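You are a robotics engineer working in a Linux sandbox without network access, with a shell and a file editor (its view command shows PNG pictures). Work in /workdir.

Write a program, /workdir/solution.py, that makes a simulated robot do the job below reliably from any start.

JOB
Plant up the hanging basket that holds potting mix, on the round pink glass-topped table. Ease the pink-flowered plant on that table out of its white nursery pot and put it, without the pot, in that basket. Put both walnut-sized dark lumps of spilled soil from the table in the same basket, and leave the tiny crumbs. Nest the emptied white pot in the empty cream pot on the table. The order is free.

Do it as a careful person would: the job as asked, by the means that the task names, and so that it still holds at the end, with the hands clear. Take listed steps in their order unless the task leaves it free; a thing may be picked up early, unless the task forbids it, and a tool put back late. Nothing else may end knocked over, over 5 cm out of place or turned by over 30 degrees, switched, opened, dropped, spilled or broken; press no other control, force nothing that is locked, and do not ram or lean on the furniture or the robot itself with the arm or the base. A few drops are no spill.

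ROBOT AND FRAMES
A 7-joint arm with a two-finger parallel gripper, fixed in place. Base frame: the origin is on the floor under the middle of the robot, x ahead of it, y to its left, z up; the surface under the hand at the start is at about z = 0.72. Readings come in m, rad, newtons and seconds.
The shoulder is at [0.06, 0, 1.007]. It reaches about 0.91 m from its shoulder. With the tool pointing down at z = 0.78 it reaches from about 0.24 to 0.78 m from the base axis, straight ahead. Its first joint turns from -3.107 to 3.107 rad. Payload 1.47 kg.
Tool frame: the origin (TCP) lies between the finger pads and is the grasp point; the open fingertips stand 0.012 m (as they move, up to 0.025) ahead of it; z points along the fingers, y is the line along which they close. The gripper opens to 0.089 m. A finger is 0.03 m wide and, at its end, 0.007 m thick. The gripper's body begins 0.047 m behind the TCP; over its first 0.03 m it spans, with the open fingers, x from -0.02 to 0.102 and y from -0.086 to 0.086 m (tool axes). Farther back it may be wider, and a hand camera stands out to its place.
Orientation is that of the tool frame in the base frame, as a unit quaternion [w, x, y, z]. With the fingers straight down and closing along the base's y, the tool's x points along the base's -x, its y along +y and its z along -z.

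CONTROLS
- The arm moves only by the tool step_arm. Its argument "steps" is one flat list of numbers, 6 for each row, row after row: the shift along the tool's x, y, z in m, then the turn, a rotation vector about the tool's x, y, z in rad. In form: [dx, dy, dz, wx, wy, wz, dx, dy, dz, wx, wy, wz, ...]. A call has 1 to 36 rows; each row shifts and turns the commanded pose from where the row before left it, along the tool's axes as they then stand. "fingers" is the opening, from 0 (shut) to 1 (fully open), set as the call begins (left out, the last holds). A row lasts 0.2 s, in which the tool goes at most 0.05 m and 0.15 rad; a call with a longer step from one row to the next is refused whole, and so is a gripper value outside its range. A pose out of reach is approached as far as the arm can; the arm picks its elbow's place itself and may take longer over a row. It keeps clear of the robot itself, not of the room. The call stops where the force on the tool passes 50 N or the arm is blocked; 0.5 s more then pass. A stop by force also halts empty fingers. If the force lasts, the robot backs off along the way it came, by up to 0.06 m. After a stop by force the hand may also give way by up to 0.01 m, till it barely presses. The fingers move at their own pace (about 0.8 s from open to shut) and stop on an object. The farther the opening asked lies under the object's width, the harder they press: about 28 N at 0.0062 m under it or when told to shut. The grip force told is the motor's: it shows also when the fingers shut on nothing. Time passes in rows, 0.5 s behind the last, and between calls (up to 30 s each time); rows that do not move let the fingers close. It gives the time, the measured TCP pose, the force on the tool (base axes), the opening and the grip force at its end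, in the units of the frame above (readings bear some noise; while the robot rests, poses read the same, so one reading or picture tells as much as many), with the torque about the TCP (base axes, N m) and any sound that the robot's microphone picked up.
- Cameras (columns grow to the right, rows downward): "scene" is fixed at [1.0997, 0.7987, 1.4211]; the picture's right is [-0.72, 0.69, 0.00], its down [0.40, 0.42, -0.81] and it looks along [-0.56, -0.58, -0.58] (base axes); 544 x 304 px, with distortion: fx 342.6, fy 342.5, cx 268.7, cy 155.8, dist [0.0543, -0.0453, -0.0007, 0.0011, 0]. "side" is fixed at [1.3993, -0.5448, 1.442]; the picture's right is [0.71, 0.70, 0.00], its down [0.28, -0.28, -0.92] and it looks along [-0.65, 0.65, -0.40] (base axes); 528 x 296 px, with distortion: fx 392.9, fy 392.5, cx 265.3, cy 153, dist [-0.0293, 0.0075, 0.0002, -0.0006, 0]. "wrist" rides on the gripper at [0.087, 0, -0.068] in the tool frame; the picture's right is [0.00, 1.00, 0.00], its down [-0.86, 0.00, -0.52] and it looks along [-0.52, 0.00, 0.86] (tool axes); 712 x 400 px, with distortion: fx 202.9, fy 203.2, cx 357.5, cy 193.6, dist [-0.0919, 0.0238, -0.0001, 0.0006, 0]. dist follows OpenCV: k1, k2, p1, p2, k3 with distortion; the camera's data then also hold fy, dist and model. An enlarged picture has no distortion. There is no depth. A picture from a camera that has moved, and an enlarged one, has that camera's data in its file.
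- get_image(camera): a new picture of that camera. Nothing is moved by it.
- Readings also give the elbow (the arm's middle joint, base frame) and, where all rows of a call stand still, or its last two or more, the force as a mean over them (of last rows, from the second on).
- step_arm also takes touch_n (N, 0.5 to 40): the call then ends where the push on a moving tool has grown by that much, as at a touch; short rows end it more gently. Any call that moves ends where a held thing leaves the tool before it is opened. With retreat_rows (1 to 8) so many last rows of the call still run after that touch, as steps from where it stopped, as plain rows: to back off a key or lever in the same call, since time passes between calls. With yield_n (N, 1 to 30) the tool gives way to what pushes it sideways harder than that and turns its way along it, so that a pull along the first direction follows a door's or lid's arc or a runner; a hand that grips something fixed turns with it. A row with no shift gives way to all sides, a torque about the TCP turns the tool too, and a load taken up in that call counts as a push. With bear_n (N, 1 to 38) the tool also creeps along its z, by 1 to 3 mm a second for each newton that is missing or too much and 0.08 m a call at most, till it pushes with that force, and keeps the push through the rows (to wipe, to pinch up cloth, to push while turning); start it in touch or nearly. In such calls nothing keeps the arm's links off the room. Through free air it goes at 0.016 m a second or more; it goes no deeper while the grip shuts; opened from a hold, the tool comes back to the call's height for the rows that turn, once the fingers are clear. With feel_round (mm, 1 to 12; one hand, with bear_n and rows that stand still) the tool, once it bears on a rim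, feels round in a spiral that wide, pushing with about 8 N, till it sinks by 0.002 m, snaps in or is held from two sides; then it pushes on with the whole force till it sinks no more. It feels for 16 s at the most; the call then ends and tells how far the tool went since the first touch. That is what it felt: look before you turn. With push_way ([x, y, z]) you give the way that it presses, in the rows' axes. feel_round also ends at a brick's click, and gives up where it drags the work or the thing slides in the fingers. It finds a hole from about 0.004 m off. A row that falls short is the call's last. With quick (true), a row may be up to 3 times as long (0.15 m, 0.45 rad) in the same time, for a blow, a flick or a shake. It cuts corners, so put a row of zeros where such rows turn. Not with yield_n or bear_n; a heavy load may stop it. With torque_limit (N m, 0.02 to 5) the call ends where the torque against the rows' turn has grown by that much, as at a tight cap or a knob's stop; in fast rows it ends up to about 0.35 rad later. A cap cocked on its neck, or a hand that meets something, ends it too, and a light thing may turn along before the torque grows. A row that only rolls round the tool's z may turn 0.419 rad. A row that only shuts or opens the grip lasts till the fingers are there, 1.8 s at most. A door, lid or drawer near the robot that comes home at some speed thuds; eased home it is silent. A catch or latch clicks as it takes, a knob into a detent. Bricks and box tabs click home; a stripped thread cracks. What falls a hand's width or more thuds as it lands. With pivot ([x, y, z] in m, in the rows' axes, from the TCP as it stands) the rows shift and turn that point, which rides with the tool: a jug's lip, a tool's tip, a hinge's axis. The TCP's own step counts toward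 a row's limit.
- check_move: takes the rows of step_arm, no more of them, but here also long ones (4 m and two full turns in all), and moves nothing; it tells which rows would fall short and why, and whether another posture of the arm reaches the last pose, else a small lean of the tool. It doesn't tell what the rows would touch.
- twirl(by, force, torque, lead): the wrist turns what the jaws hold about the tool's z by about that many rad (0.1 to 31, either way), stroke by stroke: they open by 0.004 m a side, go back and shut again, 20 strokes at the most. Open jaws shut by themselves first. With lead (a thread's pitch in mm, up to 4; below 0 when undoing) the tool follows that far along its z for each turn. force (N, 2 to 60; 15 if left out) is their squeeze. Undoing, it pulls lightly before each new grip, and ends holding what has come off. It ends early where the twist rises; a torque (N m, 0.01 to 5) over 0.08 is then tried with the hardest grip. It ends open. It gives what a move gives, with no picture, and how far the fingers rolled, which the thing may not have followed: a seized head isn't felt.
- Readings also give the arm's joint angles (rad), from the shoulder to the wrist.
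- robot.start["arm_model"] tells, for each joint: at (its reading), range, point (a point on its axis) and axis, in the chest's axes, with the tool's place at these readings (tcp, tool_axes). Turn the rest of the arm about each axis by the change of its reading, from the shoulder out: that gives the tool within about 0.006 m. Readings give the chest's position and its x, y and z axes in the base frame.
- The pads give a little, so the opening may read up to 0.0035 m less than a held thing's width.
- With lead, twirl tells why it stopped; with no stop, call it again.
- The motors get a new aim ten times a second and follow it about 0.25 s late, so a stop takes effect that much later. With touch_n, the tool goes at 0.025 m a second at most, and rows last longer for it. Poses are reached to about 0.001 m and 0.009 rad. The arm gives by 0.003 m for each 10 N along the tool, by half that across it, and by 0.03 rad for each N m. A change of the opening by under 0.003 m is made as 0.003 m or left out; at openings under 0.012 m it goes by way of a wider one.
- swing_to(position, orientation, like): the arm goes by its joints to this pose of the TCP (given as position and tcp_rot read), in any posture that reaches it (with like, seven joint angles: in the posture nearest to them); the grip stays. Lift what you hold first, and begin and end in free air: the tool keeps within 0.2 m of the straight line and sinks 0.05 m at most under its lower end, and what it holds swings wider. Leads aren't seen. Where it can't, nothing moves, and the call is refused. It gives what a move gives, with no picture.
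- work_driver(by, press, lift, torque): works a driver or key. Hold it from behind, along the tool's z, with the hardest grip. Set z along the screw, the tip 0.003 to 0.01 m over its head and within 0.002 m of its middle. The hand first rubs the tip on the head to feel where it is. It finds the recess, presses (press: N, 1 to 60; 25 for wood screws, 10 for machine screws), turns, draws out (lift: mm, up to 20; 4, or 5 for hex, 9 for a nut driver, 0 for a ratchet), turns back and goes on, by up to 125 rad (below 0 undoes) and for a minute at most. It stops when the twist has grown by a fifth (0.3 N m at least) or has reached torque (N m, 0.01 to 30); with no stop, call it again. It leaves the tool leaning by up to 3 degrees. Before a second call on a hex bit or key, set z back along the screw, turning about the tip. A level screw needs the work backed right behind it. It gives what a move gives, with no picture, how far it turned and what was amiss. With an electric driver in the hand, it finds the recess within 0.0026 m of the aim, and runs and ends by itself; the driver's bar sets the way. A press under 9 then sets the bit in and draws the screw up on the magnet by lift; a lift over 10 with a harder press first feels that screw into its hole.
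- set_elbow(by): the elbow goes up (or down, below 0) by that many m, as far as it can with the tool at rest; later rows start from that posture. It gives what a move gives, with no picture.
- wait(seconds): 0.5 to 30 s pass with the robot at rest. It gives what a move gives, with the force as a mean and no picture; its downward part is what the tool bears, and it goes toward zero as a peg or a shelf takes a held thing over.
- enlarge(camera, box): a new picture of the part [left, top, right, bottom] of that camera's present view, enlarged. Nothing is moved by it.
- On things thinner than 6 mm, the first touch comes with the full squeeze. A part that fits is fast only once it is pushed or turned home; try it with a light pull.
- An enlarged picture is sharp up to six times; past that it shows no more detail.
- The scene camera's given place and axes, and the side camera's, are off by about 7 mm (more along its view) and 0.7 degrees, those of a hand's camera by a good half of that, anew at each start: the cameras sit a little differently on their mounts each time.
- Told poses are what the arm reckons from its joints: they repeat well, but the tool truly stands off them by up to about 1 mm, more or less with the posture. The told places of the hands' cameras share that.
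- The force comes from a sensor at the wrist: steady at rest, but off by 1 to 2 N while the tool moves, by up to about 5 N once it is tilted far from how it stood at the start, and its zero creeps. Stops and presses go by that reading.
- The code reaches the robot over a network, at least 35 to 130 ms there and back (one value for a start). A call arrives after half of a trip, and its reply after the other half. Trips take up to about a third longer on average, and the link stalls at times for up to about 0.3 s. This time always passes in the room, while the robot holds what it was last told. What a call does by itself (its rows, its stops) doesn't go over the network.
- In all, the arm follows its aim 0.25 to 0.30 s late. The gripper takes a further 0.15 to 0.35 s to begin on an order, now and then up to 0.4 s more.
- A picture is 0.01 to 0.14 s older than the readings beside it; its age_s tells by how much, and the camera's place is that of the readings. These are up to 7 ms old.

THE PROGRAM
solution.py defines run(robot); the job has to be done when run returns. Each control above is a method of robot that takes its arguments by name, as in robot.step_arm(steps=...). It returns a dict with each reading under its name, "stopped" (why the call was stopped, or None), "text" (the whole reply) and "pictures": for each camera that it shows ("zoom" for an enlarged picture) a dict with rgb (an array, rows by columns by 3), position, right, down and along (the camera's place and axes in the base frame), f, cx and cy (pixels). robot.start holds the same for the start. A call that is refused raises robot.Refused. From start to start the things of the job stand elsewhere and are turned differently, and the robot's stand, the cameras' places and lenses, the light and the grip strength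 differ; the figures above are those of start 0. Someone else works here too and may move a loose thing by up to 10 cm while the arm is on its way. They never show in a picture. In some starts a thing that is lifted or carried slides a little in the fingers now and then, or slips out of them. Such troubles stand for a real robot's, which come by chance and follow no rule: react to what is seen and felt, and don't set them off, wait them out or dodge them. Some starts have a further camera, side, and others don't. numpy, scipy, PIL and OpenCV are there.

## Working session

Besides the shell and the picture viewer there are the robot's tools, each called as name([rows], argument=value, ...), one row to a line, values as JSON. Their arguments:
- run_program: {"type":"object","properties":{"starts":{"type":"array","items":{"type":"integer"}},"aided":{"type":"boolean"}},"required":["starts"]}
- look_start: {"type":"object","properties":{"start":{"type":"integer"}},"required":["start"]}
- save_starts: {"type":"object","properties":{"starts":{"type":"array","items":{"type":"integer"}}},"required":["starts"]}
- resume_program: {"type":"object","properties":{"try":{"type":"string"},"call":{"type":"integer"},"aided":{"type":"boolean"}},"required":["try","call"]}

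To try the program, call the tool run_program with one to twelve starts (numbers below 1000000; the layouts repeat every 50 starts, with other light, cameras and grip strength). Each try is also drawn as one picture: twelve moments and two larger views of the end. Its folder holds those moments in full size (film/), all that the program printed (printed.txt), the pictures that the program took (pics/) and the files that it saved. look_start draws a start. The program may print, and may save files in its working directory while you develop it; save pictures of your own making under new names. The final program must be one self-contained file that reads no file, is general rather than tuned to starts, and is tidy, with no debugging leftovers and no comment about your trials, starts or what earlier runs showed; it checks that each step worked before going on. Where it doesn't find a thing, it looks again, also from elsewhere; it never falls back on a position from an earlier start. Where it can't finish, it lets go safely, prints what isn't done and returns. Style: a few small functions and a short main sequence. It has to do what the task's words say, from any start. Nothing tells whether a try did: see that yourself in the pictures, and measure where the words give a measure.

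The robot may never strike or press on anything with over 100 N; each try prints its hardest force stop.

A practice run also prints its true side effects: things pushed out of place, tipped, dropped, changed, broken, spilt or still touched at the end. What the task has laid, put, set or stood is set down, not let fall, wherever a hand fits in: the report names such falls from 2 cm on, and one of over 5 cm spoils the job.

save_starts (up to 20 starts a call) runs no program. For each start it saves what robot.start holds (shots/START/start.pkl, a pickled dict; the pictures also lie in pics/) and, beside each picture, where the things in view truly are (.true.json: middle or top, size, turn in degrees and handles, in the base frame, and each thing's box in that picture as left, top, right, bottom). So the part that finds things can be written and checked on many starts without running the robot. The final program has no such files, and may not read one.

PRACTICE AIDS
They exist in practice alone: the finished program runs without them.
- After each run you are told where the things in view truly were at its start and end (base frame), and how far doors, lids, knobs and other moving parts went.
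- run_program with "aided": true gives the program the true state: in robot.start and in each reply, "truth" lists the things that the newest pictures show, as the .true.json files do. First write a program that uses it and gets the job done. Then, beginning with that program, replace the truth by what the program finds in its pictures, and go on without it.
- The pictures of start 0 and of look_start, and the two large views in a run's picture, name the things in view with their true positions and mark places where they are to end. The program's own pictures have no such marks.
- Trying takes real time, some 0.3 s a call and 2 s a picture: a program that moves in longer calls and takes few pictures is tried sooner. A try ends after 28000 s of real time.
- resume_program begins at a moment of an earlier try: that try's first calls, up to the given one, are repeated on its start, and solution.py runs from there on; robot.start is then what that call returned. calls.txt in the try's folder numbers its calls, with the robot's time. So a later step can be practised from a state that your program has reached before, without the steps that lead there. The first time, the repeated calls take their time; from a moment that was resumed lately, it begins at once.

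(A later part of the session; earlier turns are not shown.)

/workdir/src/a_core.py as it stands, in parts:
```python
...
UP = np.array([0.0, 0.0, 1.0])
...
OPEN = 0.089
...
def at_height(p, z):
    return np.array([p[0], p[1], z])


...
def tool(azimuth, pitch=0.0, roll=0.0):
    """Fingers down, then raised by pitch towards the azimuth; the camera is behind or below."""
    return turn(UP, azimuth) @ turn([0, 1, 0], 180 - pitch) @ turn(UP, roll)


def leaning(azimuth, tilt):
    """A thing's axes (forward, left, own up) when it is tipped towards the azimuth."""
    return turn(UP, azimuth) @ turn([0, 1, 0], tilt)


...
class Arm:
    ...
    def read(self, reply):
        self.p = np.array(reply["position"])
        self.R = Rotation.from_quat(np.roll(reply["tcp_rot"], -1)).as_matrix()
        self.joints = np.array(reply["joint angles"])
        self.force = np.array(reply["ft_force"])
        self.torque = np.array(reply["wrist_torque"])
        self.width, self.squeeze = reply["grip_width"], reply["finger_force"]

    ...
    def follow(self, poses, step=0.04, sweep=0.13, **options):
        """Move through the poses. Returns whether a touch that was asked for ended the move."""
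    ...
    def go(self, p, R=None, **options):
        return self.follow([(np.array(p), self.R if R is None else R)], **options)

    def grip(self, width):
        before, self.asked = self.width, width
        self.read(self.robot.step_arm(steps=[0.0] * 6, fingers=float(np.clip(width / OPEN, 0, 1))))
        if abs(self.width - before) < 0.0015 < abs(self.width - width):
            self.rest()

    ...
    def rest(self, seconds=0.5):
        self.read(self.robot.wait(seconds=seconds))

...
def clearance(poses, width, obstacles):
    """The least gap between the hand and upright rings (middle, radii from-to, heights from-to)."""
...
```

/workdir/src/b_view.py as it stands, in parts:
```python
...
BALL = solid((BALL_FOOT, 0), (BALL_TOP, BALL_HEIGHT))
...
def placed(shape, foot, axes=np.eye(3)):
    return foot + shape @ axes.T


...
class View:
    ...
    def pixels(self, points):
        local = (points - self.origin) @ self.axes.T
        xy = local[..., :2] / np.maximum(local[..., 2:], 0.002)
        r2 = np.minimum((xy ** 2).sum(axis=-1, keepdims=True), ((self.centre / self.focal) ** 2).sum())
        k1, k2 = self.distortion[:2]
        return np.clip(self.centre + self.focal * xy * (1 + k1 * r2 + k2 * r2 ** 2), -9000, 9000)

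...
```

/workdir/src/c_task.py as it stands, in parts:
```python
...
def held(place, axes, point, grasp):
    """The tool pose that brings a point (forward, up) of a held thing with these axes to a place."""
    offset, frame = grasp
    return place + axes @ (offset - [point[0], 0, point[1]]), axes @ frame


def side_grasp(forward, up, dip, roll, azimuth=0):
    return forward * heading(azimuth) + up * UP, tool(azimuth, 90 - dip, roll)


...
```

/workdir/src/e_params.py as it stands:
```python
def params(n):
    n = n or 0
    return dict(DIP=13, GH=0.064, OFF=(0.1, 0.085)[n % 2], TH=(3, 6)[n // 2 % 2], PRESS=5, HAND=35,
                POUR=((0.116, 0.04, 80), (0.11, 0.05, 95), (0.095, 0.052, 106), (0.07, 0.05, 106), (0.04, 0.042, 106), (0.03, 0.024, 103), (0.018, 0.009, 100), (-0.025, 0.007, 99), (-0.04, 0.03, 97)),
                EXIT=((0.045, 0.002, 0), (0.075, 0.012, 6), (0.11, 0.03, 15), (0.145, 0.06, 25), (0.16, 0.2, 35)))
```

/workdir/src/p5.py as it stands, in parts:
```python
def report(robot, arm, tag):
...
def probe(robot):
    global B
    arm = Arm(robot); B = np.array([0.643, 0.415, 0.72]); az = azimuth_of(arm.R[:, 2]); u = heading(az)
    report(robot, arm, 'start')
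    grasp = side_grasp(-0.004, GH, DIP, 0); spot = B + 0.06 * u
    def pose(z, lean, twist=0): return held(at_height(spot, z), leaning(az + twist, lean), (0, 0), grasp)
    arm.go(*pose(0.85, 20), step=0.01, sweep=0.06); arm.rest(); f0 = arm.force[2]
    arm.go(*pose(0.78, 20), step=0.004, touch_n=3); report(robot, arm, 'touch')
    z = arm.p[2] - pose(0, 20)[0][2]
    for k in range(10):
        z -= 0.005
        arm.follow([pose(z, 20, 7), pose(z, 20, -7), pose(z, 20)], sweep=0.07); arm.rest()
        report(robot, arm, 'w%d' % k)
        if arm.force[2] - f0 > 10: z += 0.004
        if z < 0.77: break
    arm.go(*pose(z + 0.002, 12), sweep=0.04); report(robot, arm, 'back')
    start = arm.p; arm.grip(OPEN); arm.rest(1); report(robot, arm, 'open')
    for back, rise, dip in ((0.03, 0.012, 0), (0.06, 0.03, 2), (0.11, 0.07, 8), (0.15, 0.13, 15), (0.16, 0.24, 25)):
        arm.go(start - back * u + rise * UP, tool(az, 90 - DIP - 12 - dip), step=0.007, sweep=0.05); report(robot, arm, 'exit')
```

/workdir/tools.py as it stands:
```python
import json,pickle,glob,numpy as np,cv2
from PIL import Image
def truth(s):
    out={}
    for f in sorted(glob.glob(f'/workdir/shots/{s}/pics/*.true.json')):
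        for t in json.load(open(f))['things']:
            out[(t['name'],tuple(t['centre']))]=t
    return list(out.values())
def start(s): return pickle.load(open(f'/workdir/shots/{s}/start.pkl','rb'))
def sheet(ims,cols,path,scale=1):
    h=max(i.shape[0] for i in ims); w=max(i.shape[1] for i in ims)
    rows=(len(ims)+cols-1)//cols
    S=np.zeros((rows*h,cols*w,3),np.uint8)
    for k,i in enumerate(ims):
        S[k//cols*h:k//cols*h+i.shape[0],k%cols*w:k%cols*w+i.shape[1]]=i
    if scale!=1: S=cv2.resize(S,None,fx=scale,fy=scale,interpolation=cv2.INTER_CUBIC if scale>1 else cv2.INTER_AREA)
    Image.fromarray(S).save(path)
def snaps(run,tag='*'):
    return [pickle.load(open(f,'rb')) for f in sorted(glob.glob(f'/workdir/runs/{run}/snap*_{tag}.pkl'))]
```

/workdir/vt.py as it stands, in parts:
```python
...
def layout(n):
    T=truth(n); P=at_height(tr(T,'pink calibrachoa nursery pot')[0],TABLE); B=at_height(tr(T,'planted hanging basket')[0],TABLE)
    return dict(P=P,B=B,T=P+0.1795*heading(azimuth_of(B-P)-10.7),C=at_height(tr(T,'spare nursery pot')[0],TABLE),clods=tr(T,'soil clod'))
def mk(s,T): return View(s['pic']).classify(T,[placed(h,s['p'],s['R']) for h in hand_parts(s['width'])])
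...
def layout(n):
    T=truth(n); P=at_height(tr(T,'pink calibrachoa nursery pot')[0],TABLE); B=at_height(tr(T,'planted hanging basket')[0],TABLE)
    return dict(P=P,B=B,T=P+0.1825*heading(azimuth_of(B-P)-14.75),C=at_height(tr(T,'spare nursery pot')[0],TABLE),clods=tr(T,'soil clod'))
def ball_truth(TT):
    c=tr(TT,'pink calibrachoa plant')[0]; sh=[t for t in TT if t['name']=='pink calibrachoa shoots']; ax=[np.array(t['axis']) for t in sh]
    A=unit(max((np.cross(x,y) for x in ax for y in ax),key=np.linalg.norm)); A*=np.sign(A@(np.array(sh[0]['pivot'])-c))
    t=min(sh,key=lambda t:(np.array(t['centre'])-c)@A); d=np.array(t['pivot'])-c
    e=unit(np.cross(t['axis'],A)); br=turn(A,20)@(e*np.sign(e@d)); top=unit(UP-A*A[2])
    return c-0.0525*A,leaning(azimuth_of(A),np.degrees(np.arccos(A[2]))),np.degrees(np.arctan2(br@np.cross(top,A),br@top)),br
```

resume_program(try="072_start5", call=165, aided=true)

```text
start 5: the program ran to its end; ended at 285 s after 50 calls; force stops 0; side effects: soil clod broken; picture: runs/080_start5/film.png
truly, at the start (base frame, m): pink calibrachoa plant middle [0.378, 0.193, 0.776], turned -45.0 degrees; planted hanging basket middle [0.643, 0.415, 0.798], turned -35.0 degrees; soil clod middle [0.578, 0.005, 0.736], turned 116.0 degrees; soil clod middle [0.532, 0.086, 0.732], turned 43.0 degrees; pink calibrachoa nursery pot middle [0.378, 0.193, 0.781], turned -165.0 degrees; spare nursery pot middle [0.672, 0.092, 0.781], turned -45.0 degrees; pink calibrachoa shoots middle [0.383, 0.132, 0.896], turned to 0.1 degrees (shut 0.0, open -50.0); pink calibrachoa shoots middle [0.438, 0.189, 0.904], turned to 0.1 degrees (shut 0.0, open -50.0); pink calibrachoa shoots middle [0.307, 0.202, 0.874], turned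 to 0.2 degrees (shut 0.0, open -50.0); pink calibrachoa shoots middle [0.376, 0.256, 0.901], turned to 0.2 degrees (shut 0.0, open -50.0); plant label middle [0.382, 0.409, 0.89], turned 51.0 degrees; plant food jar lid middle [0.36, 0.428, 0.88], turned -39.0 degrees
truly, at the end (base frame, m): pink calibrachoa plant middle [0.673, 0.487, 0.832], turned -59.0 degrees; planted hanging basket middle [0.643, 0.415, 0.798], turned -35.0 degrees; soil clod middle [0.568, 0.438, 0.8], turned -132.0 degrees; soil clod middle [0.562, 0.405, 0.809], turned 13.0 degrees; pink calibrachoa nursery pot middle [0.67, 0.091, 0.818], turned 175.0 degrees; spare nursery pot middle [0.67, 0.091, 0.781], turned -42.0 degrees; pink calibrachoa shoots middle [0.699, 0.462, 0.962], turned to -0.2 degrees (shut 0.0, open -50.0); pink calibrachoa shoots middle [0.64, 0.542, 0.936], turned to -3.1 degrees (shut 0.0, open -50.0); pink calibrachoa shoots middle [0.764, 0.502, 0.94], turned to -0.9 degrees (shut 0.0, open -50.0); pink calibrachoa shoots middle [0.72, 0.58, 0.927], turned to -0.5 degrees (shut 0.0, open -50.0); plant label middle [0.382, 0.409, 0.89], turned 51.0 degrees; plant food jar lid middle [0.36, 0.428, 0.88], turned -39.0 degrees; plant food jar middle [0.36, 0.428, 0.803], turned -39.0 degrees; basket hanger hook middle [0.445, 0.509, 0.723], turned 15.0 degrees
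truly, parts that move: pink calibrachoa shoots turns from 0 (shut) to -50 (open) degrees: 0.1 at the start, 0.1 to 0.1 on the way, 0.1 at the end; pink calibrachoa shoots turns from 0 (shut) to -50 (open) degrees: 0.1 at the start, 0.1 to 0.1 on the way, 0.1 at the end; pink calibrachoa shoots turns from 0 (shut) to -50 (open) degrees: 0.2 at the start, 0.2 to 0.2 on the way, 0.2 at the end; pink calibrachoa shoots turns from 0 (shut) to -50 (open) degrees: 0.2 at the start, 0.2 to 0.2 on the way, 0.2 at the end; pink calibrachoa shoots turns from 0 (shut) to -50 (open) degrees: -9.1 at the start, -9.1 to -9.1 on the way, -9.1 at the end; pink calibrachoa shoots turns from 0 (shut) to -50 (open) degrees: 0.2 at the start, 0.2 to 0.2 on the way, 0.2 at the end; pink calibrachoa shoots turns from 0 (shut) to -50 (open) degrees: 0.1 at the start, 0.1 to 0.1 on the way, 0.1 at the end; pink calibrachoa shoots turns from 0 (shut) to -50 (open) degrees: 0.2 at the start, 0.2 to 0.2 on the way, 0.2 at the end
```

```bash
cd /workdir; grep -h "^SEQ\|Error\|Setback" runs/080_start5/log.txt | cut -c5-200
```

```text
start foot 91 -0 z848 lean f4 l-1 tcp z915 h67 dip 16 F [-0.  1. -2.] w82.0/16 sh -5
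touch foot 64 1 z805 lean f21 l-1 tcp z871 h67 dip 33 F [-0. -0. -1.] w82.0/15 sh -5
w0 foot 64 2 z800 lean f21 l-1 tcp z867 h67 dip 33 F [ 0. -0.  1.] w82.0/16 sh -10
w1 foot 65 1 z796 lean f21 l-1 tcp z862 h66 dip 33 F [ 0. -1.  3.] w82.0/15 sh -14
w2 foot 65 0 z791 lean f21 l-1 tcp z858 h67 dip 33 F [ 1. -0.  4.] w82.0/15 sh -19
w3 foot 65 2 z787 lean f22 l-1 tcp z854 h67 dip 33 F [ 2. -0.  6.] w82.0/16 sh -22
w4 foot 64 -0 z783 lean f22 l-1 tcp z849 h67 dip 33 F [ 1. -0.  9.] w82.0/15 sh -26
w5 foot 63 1 z781 lean f23 l-1 tcp z846 h66 dip 33 F [2. 0. 9.] w82.0/15 sh -29
w6 foot 61 1 z780 lean f23 l-2 tcp z845 h66 dip 33 F [ 3. -0. 10.] w82.0/15 sh -30
w7 foot 62 1 z779 lean f24 l-1 tcp z844 h66 dip 33 F [ 2. -0. 11.] w82.0/16 sh -32
w8 foot 60 2 z778 lean f24 l-1 tcp z843 h66 dip 33 F [ 2.  0. 10.] w82.0/15 sh -33
w9 foot 61 3 z777 lean f25 l-2 tcp z842 h66 dip 33 F [ 2.  0. 11.] w82.0/15 sh -34
back foot 60 2 z780 lean f17 l-2 tcp z846 h66 dip 26 F [2. 2. 8.] w82.0/16 sh -18
open foot 61 3 z784 lean f16 l-4 tcp z849 h65 dip 26 F [0. 1. 2.] w88.8/0 sh -8
exit foot 60 1 z784 lean f20 l-11 tcp z848 h51 dip 25 F [-0.  2.  2.] w88.8/0 sh -3
exit foot 60 0 z784 lean f20 l-11 tcp z876 h68 dip 27 F [0. 1. 1.] w88.8/0 sh -3
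exit foot 60 0 z784 lean f20 l-11 tcp z916 h87 dip 33 F [-0.  1.  1.] w88.8/0 sh -3
exit foot 60 1 z784 lean f20 l-11 tcp z976 h130 dip 40 F [-0.  1.  1.] w88.8/0 sh -3
exit foot 60 0 z784 lean f20 l-11 tcp z1086 h227 dip 50 F [0. 1. 1.] w88.8/0 sh -3
```

```bash
cd /workdir; python3 - <<'E'
s=open('src/p5.py').read()
s=s[:s.index("    grasp = side_grasp")]+'''    grasp = side_grasp(-0.004, GH, DIP, 0); spot = B + 0.06 * u
    def pose(z, lean, twist=0): return held(at_height(spot, z), leaning(az + twist, lean), (0, 0), grasp)
    arm.go(*pose(0.85, 14), step=0.01, sweep=0.06); arm.rest(); f0 = arm.force[2]
    arm.go(*pose(0.78, 14), step=0.004, touch_n=3); report(robot, arm, 'touch')
    z = arm.p[2] - pose(0, 14)[0][2]
    for k, lean in enumerate((14, 13, 12, 10, 8, 6, 5)):
        if z > 0.783 and arm.force[2] - f0 < 10: z -= 0.005
        arm.follow([pose(z, lean, 7), pose(z, lean, -7), pose(z, lean)], sweep=0.07); arm.rest()
        report(robot, arm, 'w%d' % k)
    start = arm.p; arm.grip(OPEN); arm.rest(1); report(robot, arm, 'open')
    for back, rise, dip in ((0.015, 0.003, 4), (0.04, 0.015, 9), (0.11, 0.07, 16), (0.16, 0.24, 30)):
        arm.go(start - back * u + rise * UP, tool(az, 90 - DIP - 5 - dip), step=0.007, sweep=0.05); report(robot, arm, 'exit')
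'''
open('src/p5.py','w').write(s)
E
./b.sh a_core.py b_truth.py c_task.py d_debug.py e_params.py p5.py
```

```text
(no output)
```

resume_program(try="072_start5", call=165, aided=true)

```text
start 5: the program ran to its end; ended at 272 s after 37 calls; force stops 0; side effects: soil clod broken; picture: runs/081_start5/film.png
truly, at the start (base frame, m): pink calibrachoa plant middle [0.378, 0.193, 0.776], turned -45.0 degrees; planted hanging basket middle [0.643, 0.415, 0.798], turned -35.0 degrees; soil clod middle [0.578, 0.005, 0.736], turned 116.0 degrees; soil clod middle [0.532, 0.086, 0.732], turned 43.0 degrees; pink calibrachoa nursery pot middle [0.378, 0.193, 0.781], turned -165.0 degrees; spare nursery pot middle [0.672, 0.092, 0.781], turned -45.0 degrees; pink calibrachoa shoots middle [0.383, 0.132, 0.896], turned to 0.1 degrees (shut 0.0, open -50.0); pink calibrachoa shoots middle [0.438, 0.189, 0.904], turned to 0.1 degrees (shut 0.0, open -50.0); pink calibrachoa shoots middle [0.307, 0.202, 0.874], turned to 0.2 degrees (shut 0.0, open -50.0); pink calibrachoa shoots middle [0.376, 0.256, 0.901], turned to 0.2 degrees (shut 0.0, open -50.0); plant label middle [0.382, 0.409, 0.89], turned 51.0 degrees; plant food jar lid middle [0.36, 0.428, 0.88], turned -39.0 degrees
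truly, at the end (base frame, m): pink calibrachoa plant middle [0.684, 0.476, 0.837], turned -70.0 degrees; planted hanging basket middle [0.643, 0.413, 0.798], turned -35.0 degrees; soil clod middle [0.57, 0.436, 0.799], turned -136.0 degrees; soil clod middle [0.562, 0.404, 0.809], turned 12.0 degrees; pink calibrachoa nursery pot middle [0.67, 0.091, 0.818], turned 175.0 degrees; spare nursery pot middle [0.67, 0.091, 0.781], turned -42.0 degrees; pink calibrachoa shoots middle [0.713, 0.421, 0.956], turned to -0.3 degrees (shut 0.0, open -50.0); pink calibrachoa shoots middle [0.666, 0.515, 0.95], turned to -0.1 degrees (shut 0.0, open -50.0); pink calibrachoa shoots middle [0.783, 0.451, 0.934], turned to 0.1 degrees (shut 0.0, open -50.0); pink calibrachoa shoots middle [0.754, 0.539, 0.94], turned to 1.0 degrees (shut 0.0, open -50.0); plant label middle [0.382, 0.409, 0.89], turned 51.0 degrees; plant food jar lid middle [0.36, 0.428, 0.88], turned -39.0 degrees; plant food jar middle [0.36, 0.428, 0.803], turned -39.0 degrees
truly, parts that move: pink calibrachoa shoots turns from 0 (shut) to -50 (open) degrees: 0.1 at the start, 0.1 to 0.1 on the way, 0.1 at the end; pink calibrachoa shoots turns from 0 (shut) to -50 (open) degrees: 0.1 at the start, 0.1 to 0.1 on the way, 0.1 at the end; pink calibrachoa shoots turns from 0 (shut) to -50 (open) degrees: 0.2 at the start, 0.2 to 0.2 on the way, 0.2 at the end; pink calibrachoa shoots turns from 0 (shut) to -50 (open) degrees: 0.2 at the start, 0.2 to 0.2 on the way, 0.2 at the end; pink calibrachoa shoots turns from 0 (shut) to -50 (open) degrees: -5.7 at the start, -5.7 to -5.7 on the way, -5.7 at the end; pink calibrachoa shoots turns from 0 (shut) to -50 (open) degrees: -5.2 at the start, -5.2 to -5.2 on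 the way, -5.2 at the end; pink calibrachoa shoots turns from 0 (shut) to -50 (open) degrees: 0.9 at the start, 0.9 to 0.9 on the way, 0.9 at the end; pink calibrachoa shoots turns from 0 (shut) to -50 (open) degrees: 1.1 at the start, 1.1 to 1.1 on the way, 1.1 at the end
```

```bash
cd /workdir; grep -h "^SEQ\|Error\|Setback" runs/081_start5/log.txt | cut -c5-200
```

```text
start foot 91 -0 z848 lean f4 l-1 tcp z915 h67 dip 16 F [-0.  1. -2.] w82.0/16 sh -5
touch foot 63 1 z803 lean f16 l-1 tcp z870 h66 dip 27 F [0. 0. 0.] w82.0/16 sh -5
w0 foot 64 3 z798 lean f16 l-1 tcp z866 h67 dip 27 F [0. 0. 2.] w82.0/16 sh -5
w1 foot 65 1 z793 lean f15 l-1 tcp z861 h67 dip 26 F [-0.  1.  2.] w82.0/16 sh -5
w2 foot 64 0 z789 lean f14 l-2 tcp z857 h67 dip 25 F [1. 0. 4.] w82.0/15 sh -5
w3 foot 65 1 z786 lean f12 l-1 tcp z853 h66 dip 23 F [ 1. -0.  6.] w82.0/16 sh -5
w4 foot 65 -1 z784 lean f10 l-0 tcp z846 h60 dip 21 F [0. 1. 7.] w80.8/16 sh -3
w5 foot 64 -1 z784 lean f8 l-0 tcp z845 h60 dip 19 F [-0.  0.  6.] w80.8/15 sh -2
w6 foot 64 -0 z785 lean f7 l-0 tcp z846 h60 dip 18 F [-0.  0.  6.] w80.8/16 sh -2
open foot 65 -0 z787 lean f7 l-3 tcp z846 h58 dip 18 F [-1.  1.  3.] w88.8/0 sh 0
exit foot 64 -1 z787 lean f5 l-4 tcp z844 h56 dip 22 F [0. 2. 2.] w88.8/0 sh -1
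exit foot 65 -3 z788 lean f9 l-19 tcp z862 h61 dip 27 F [0. 1. 1.] w88.8/0 sh 0
exit foot 64 -4 z789 lean f7 l-22 tcp z916 h101 dip 33 F [2. 8. 0.] w88.8/0 sh 0
exit foot 63 -3 z789 lean f7 l-22 tcp z1087 h253 dip 49 F [0. 1. 1.] w88.8/0 sh 0
```

```bash
cd /workdir
cat > st6.py <<'E'
from vt import *
for off in (0.06,0.075,0.09):
    B=np.array([-off,0,0.72]); O=np.zeros(3); d=0.061
    bk=[(B,0.178,0.192,0.145,0.157),(B,0.168,0.18,0.13,0.145),(B,0.158,0.17,0.11,0.13),(B,0.145,0.16,0.09,0.11)]
    mix=[(B,0,0.06,0,0.078),(B,0.06,0.1,0,0.086),(B,0.1,0.15,0,0.095)]
    fo=[(O,0,0.085,0.127+d,0.25+d),(O,0,0.105,0.135+d,0.215+d),(O,0,0.12,0.145+d,0.18+d)]
    print('off',off)
    for back in (0,0.02,0.04,0.06,0.08,0.1,0.12,0.14,0.16):
        best=max((min(clearance([P],0.089,bk)-0.005,clearance([P],0.089,mix)+0.005,clearance([P],0.089,fo)),rise,dip) for rise in np.arange(-0.01,0.2,0.005) for dip in range(12,50,3) for P in [(np.array([-back,0,0.848+rise]),tool(0,90-dip))])
        P=(np.array([-back,0,0.848+best[1]]),tool(0,90-best[2]))
        print('  %.2f %.3f %d'%(back,best[1],best[2]),[round(clearance([P],0.089,o)*1000) for o in (bk,mix,fo)],end=';')
    print()
E
python3 st6.py
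```

```text
off 0.06
  0.00 0.195 36 [166, 185, -6];  0.02 0.195 24 [141, 161, -5];  0.04 0.195 15 [123, 143, -5];  0.06 0.195 12 [108, 137, -5];  0.08 0.035 21 [2, -8, -1];  0.10 0.195 48 [143, 204, 9];  0.12 0.195 48 [142, 205, 26];  0.14 0.195 24 [95, 160, 44];  0.16 0.195 12 [74, 142, 58];
off 0.075
  0.00 0.195 36 [171, 189, -6];  0.02 0.195 24 [152, 164, -5];  0.04 0.195 15 [134, 146, -5];  0.06 0.195 12 [118, 138, -5];  0.08 0.020 30 [10, -7, 0];  0.10 0.195 48 [146, 204, 9];  0.12 0.195 48 [143, 204, 26];  0.14 0.195 24 [95, 158, 44];  0.16 0.195 12 [75, 139, 58];
off 0.09
  0.00 0.195 36 [165, 192, -6];  0.02 0.195 24 [164, 168, -5];  0.04 0.195 15 [145, 150, -5];  0.06 0.195 12 [129, 141, -5];  0.08 0.040 15 [7, -5, 1];  0.10 0.195 48 [150, 204, 9];  0.12 0.195 48 [145, 204, 26];  0.14 0.195 24 [97, 157, 44];  0.16 0.195 12 [76, 137, 58];
```

```bash
cd /workdir; cat src/p2.py | head -24; cat > st5.py <<'E'
from vt import *
out=[]
for run,n in (('072_start5',5),('072_start7',7)):
    L=layout(n); S={s['tag']:s for s in snaps(run)[::-1]}
    for tag in ('ballheld','ballover','held0'):
        s=S[tag]; v=mk(s,L['T']); im=np.clip(s['pic']['rgb']*1.5,0,255).astype(np.uint8)
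        try:
            f,ax,b,br=ball_truth(s['truth'])
            for p in v.pixels(placed(BALL,f,ax)): cv2.circle(im,tuple(np.round(p).astype(int)),2,(255,255,0),-1)
        except Exception as e: pass
        out.append(im)
sheet(out,3,'v/p.png',0.65)
E
python3 st5.py
```

```text
def ball_axes(axis, lean):
    f = -turn(-axis, lean) @ unit(UP - axis * axis[2])
    return np.column_stack([f, np.cross(axis, f), axis])
def probe(robot):
    job = Job(robot); arm = job.arm
    job.ahead = 39.7; home = job.spot(0.43, 196)
    first = True
    for target in (60, 75, 95, 115, 135, 100, 55, 10, -10, -35, -55, -75, -100, -125, -150):
        for _ in range(3):
            foot, axis, branch = job.sight.ball()
            roll = np.clip(wrapped(target - branch), -56, 56)
            def pose(foot, axis, forward, up, lean, dip=-5): return held(foot, ball_axes(axis, lean), (0, 0), side_grasp(forward, up, dip, 0))
            if first: arm.travel(*pose(foot, axis, -0.11, 0, -roll / 2), fingers=1.0); first = False
            arm.follow([pose(foot, axis, -0.04, 0, -roll / 2), pose(foot, axis, 0.001, 0.03, -roll / 2)], step=0.012)
            arm.close_until(10, 0.075, 0.055)
            a2 = heading(job.ahead + 15) * 0.94 + UP * 0.342; f2 = at_height(home, TABLE + 0.032)
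            arm.follow([pose(foot + 0.006 * UP, axis, 0.001, 0.03, -roll / 2), pose(f2 + 0.006 * UP, a2, 0.001, 0.03, roll / 2), pose(f2, a2, 0.001, 0.03, roll / 2)], step=0.008, sweep=0.06)
            b1 = job.sight.ball()[2]
            arm.grip(OPEN)
            arm.go(*pose(f2, a2, -0.06, -0.01, roll / 2), step=0.012)
            arm.rest(1.5)
            b2 = job.sight.ball()[2]
            log('RESULT', round(branch), '->', round(b1), '->', round(b2))
            if abs(roll) < 55: break
```

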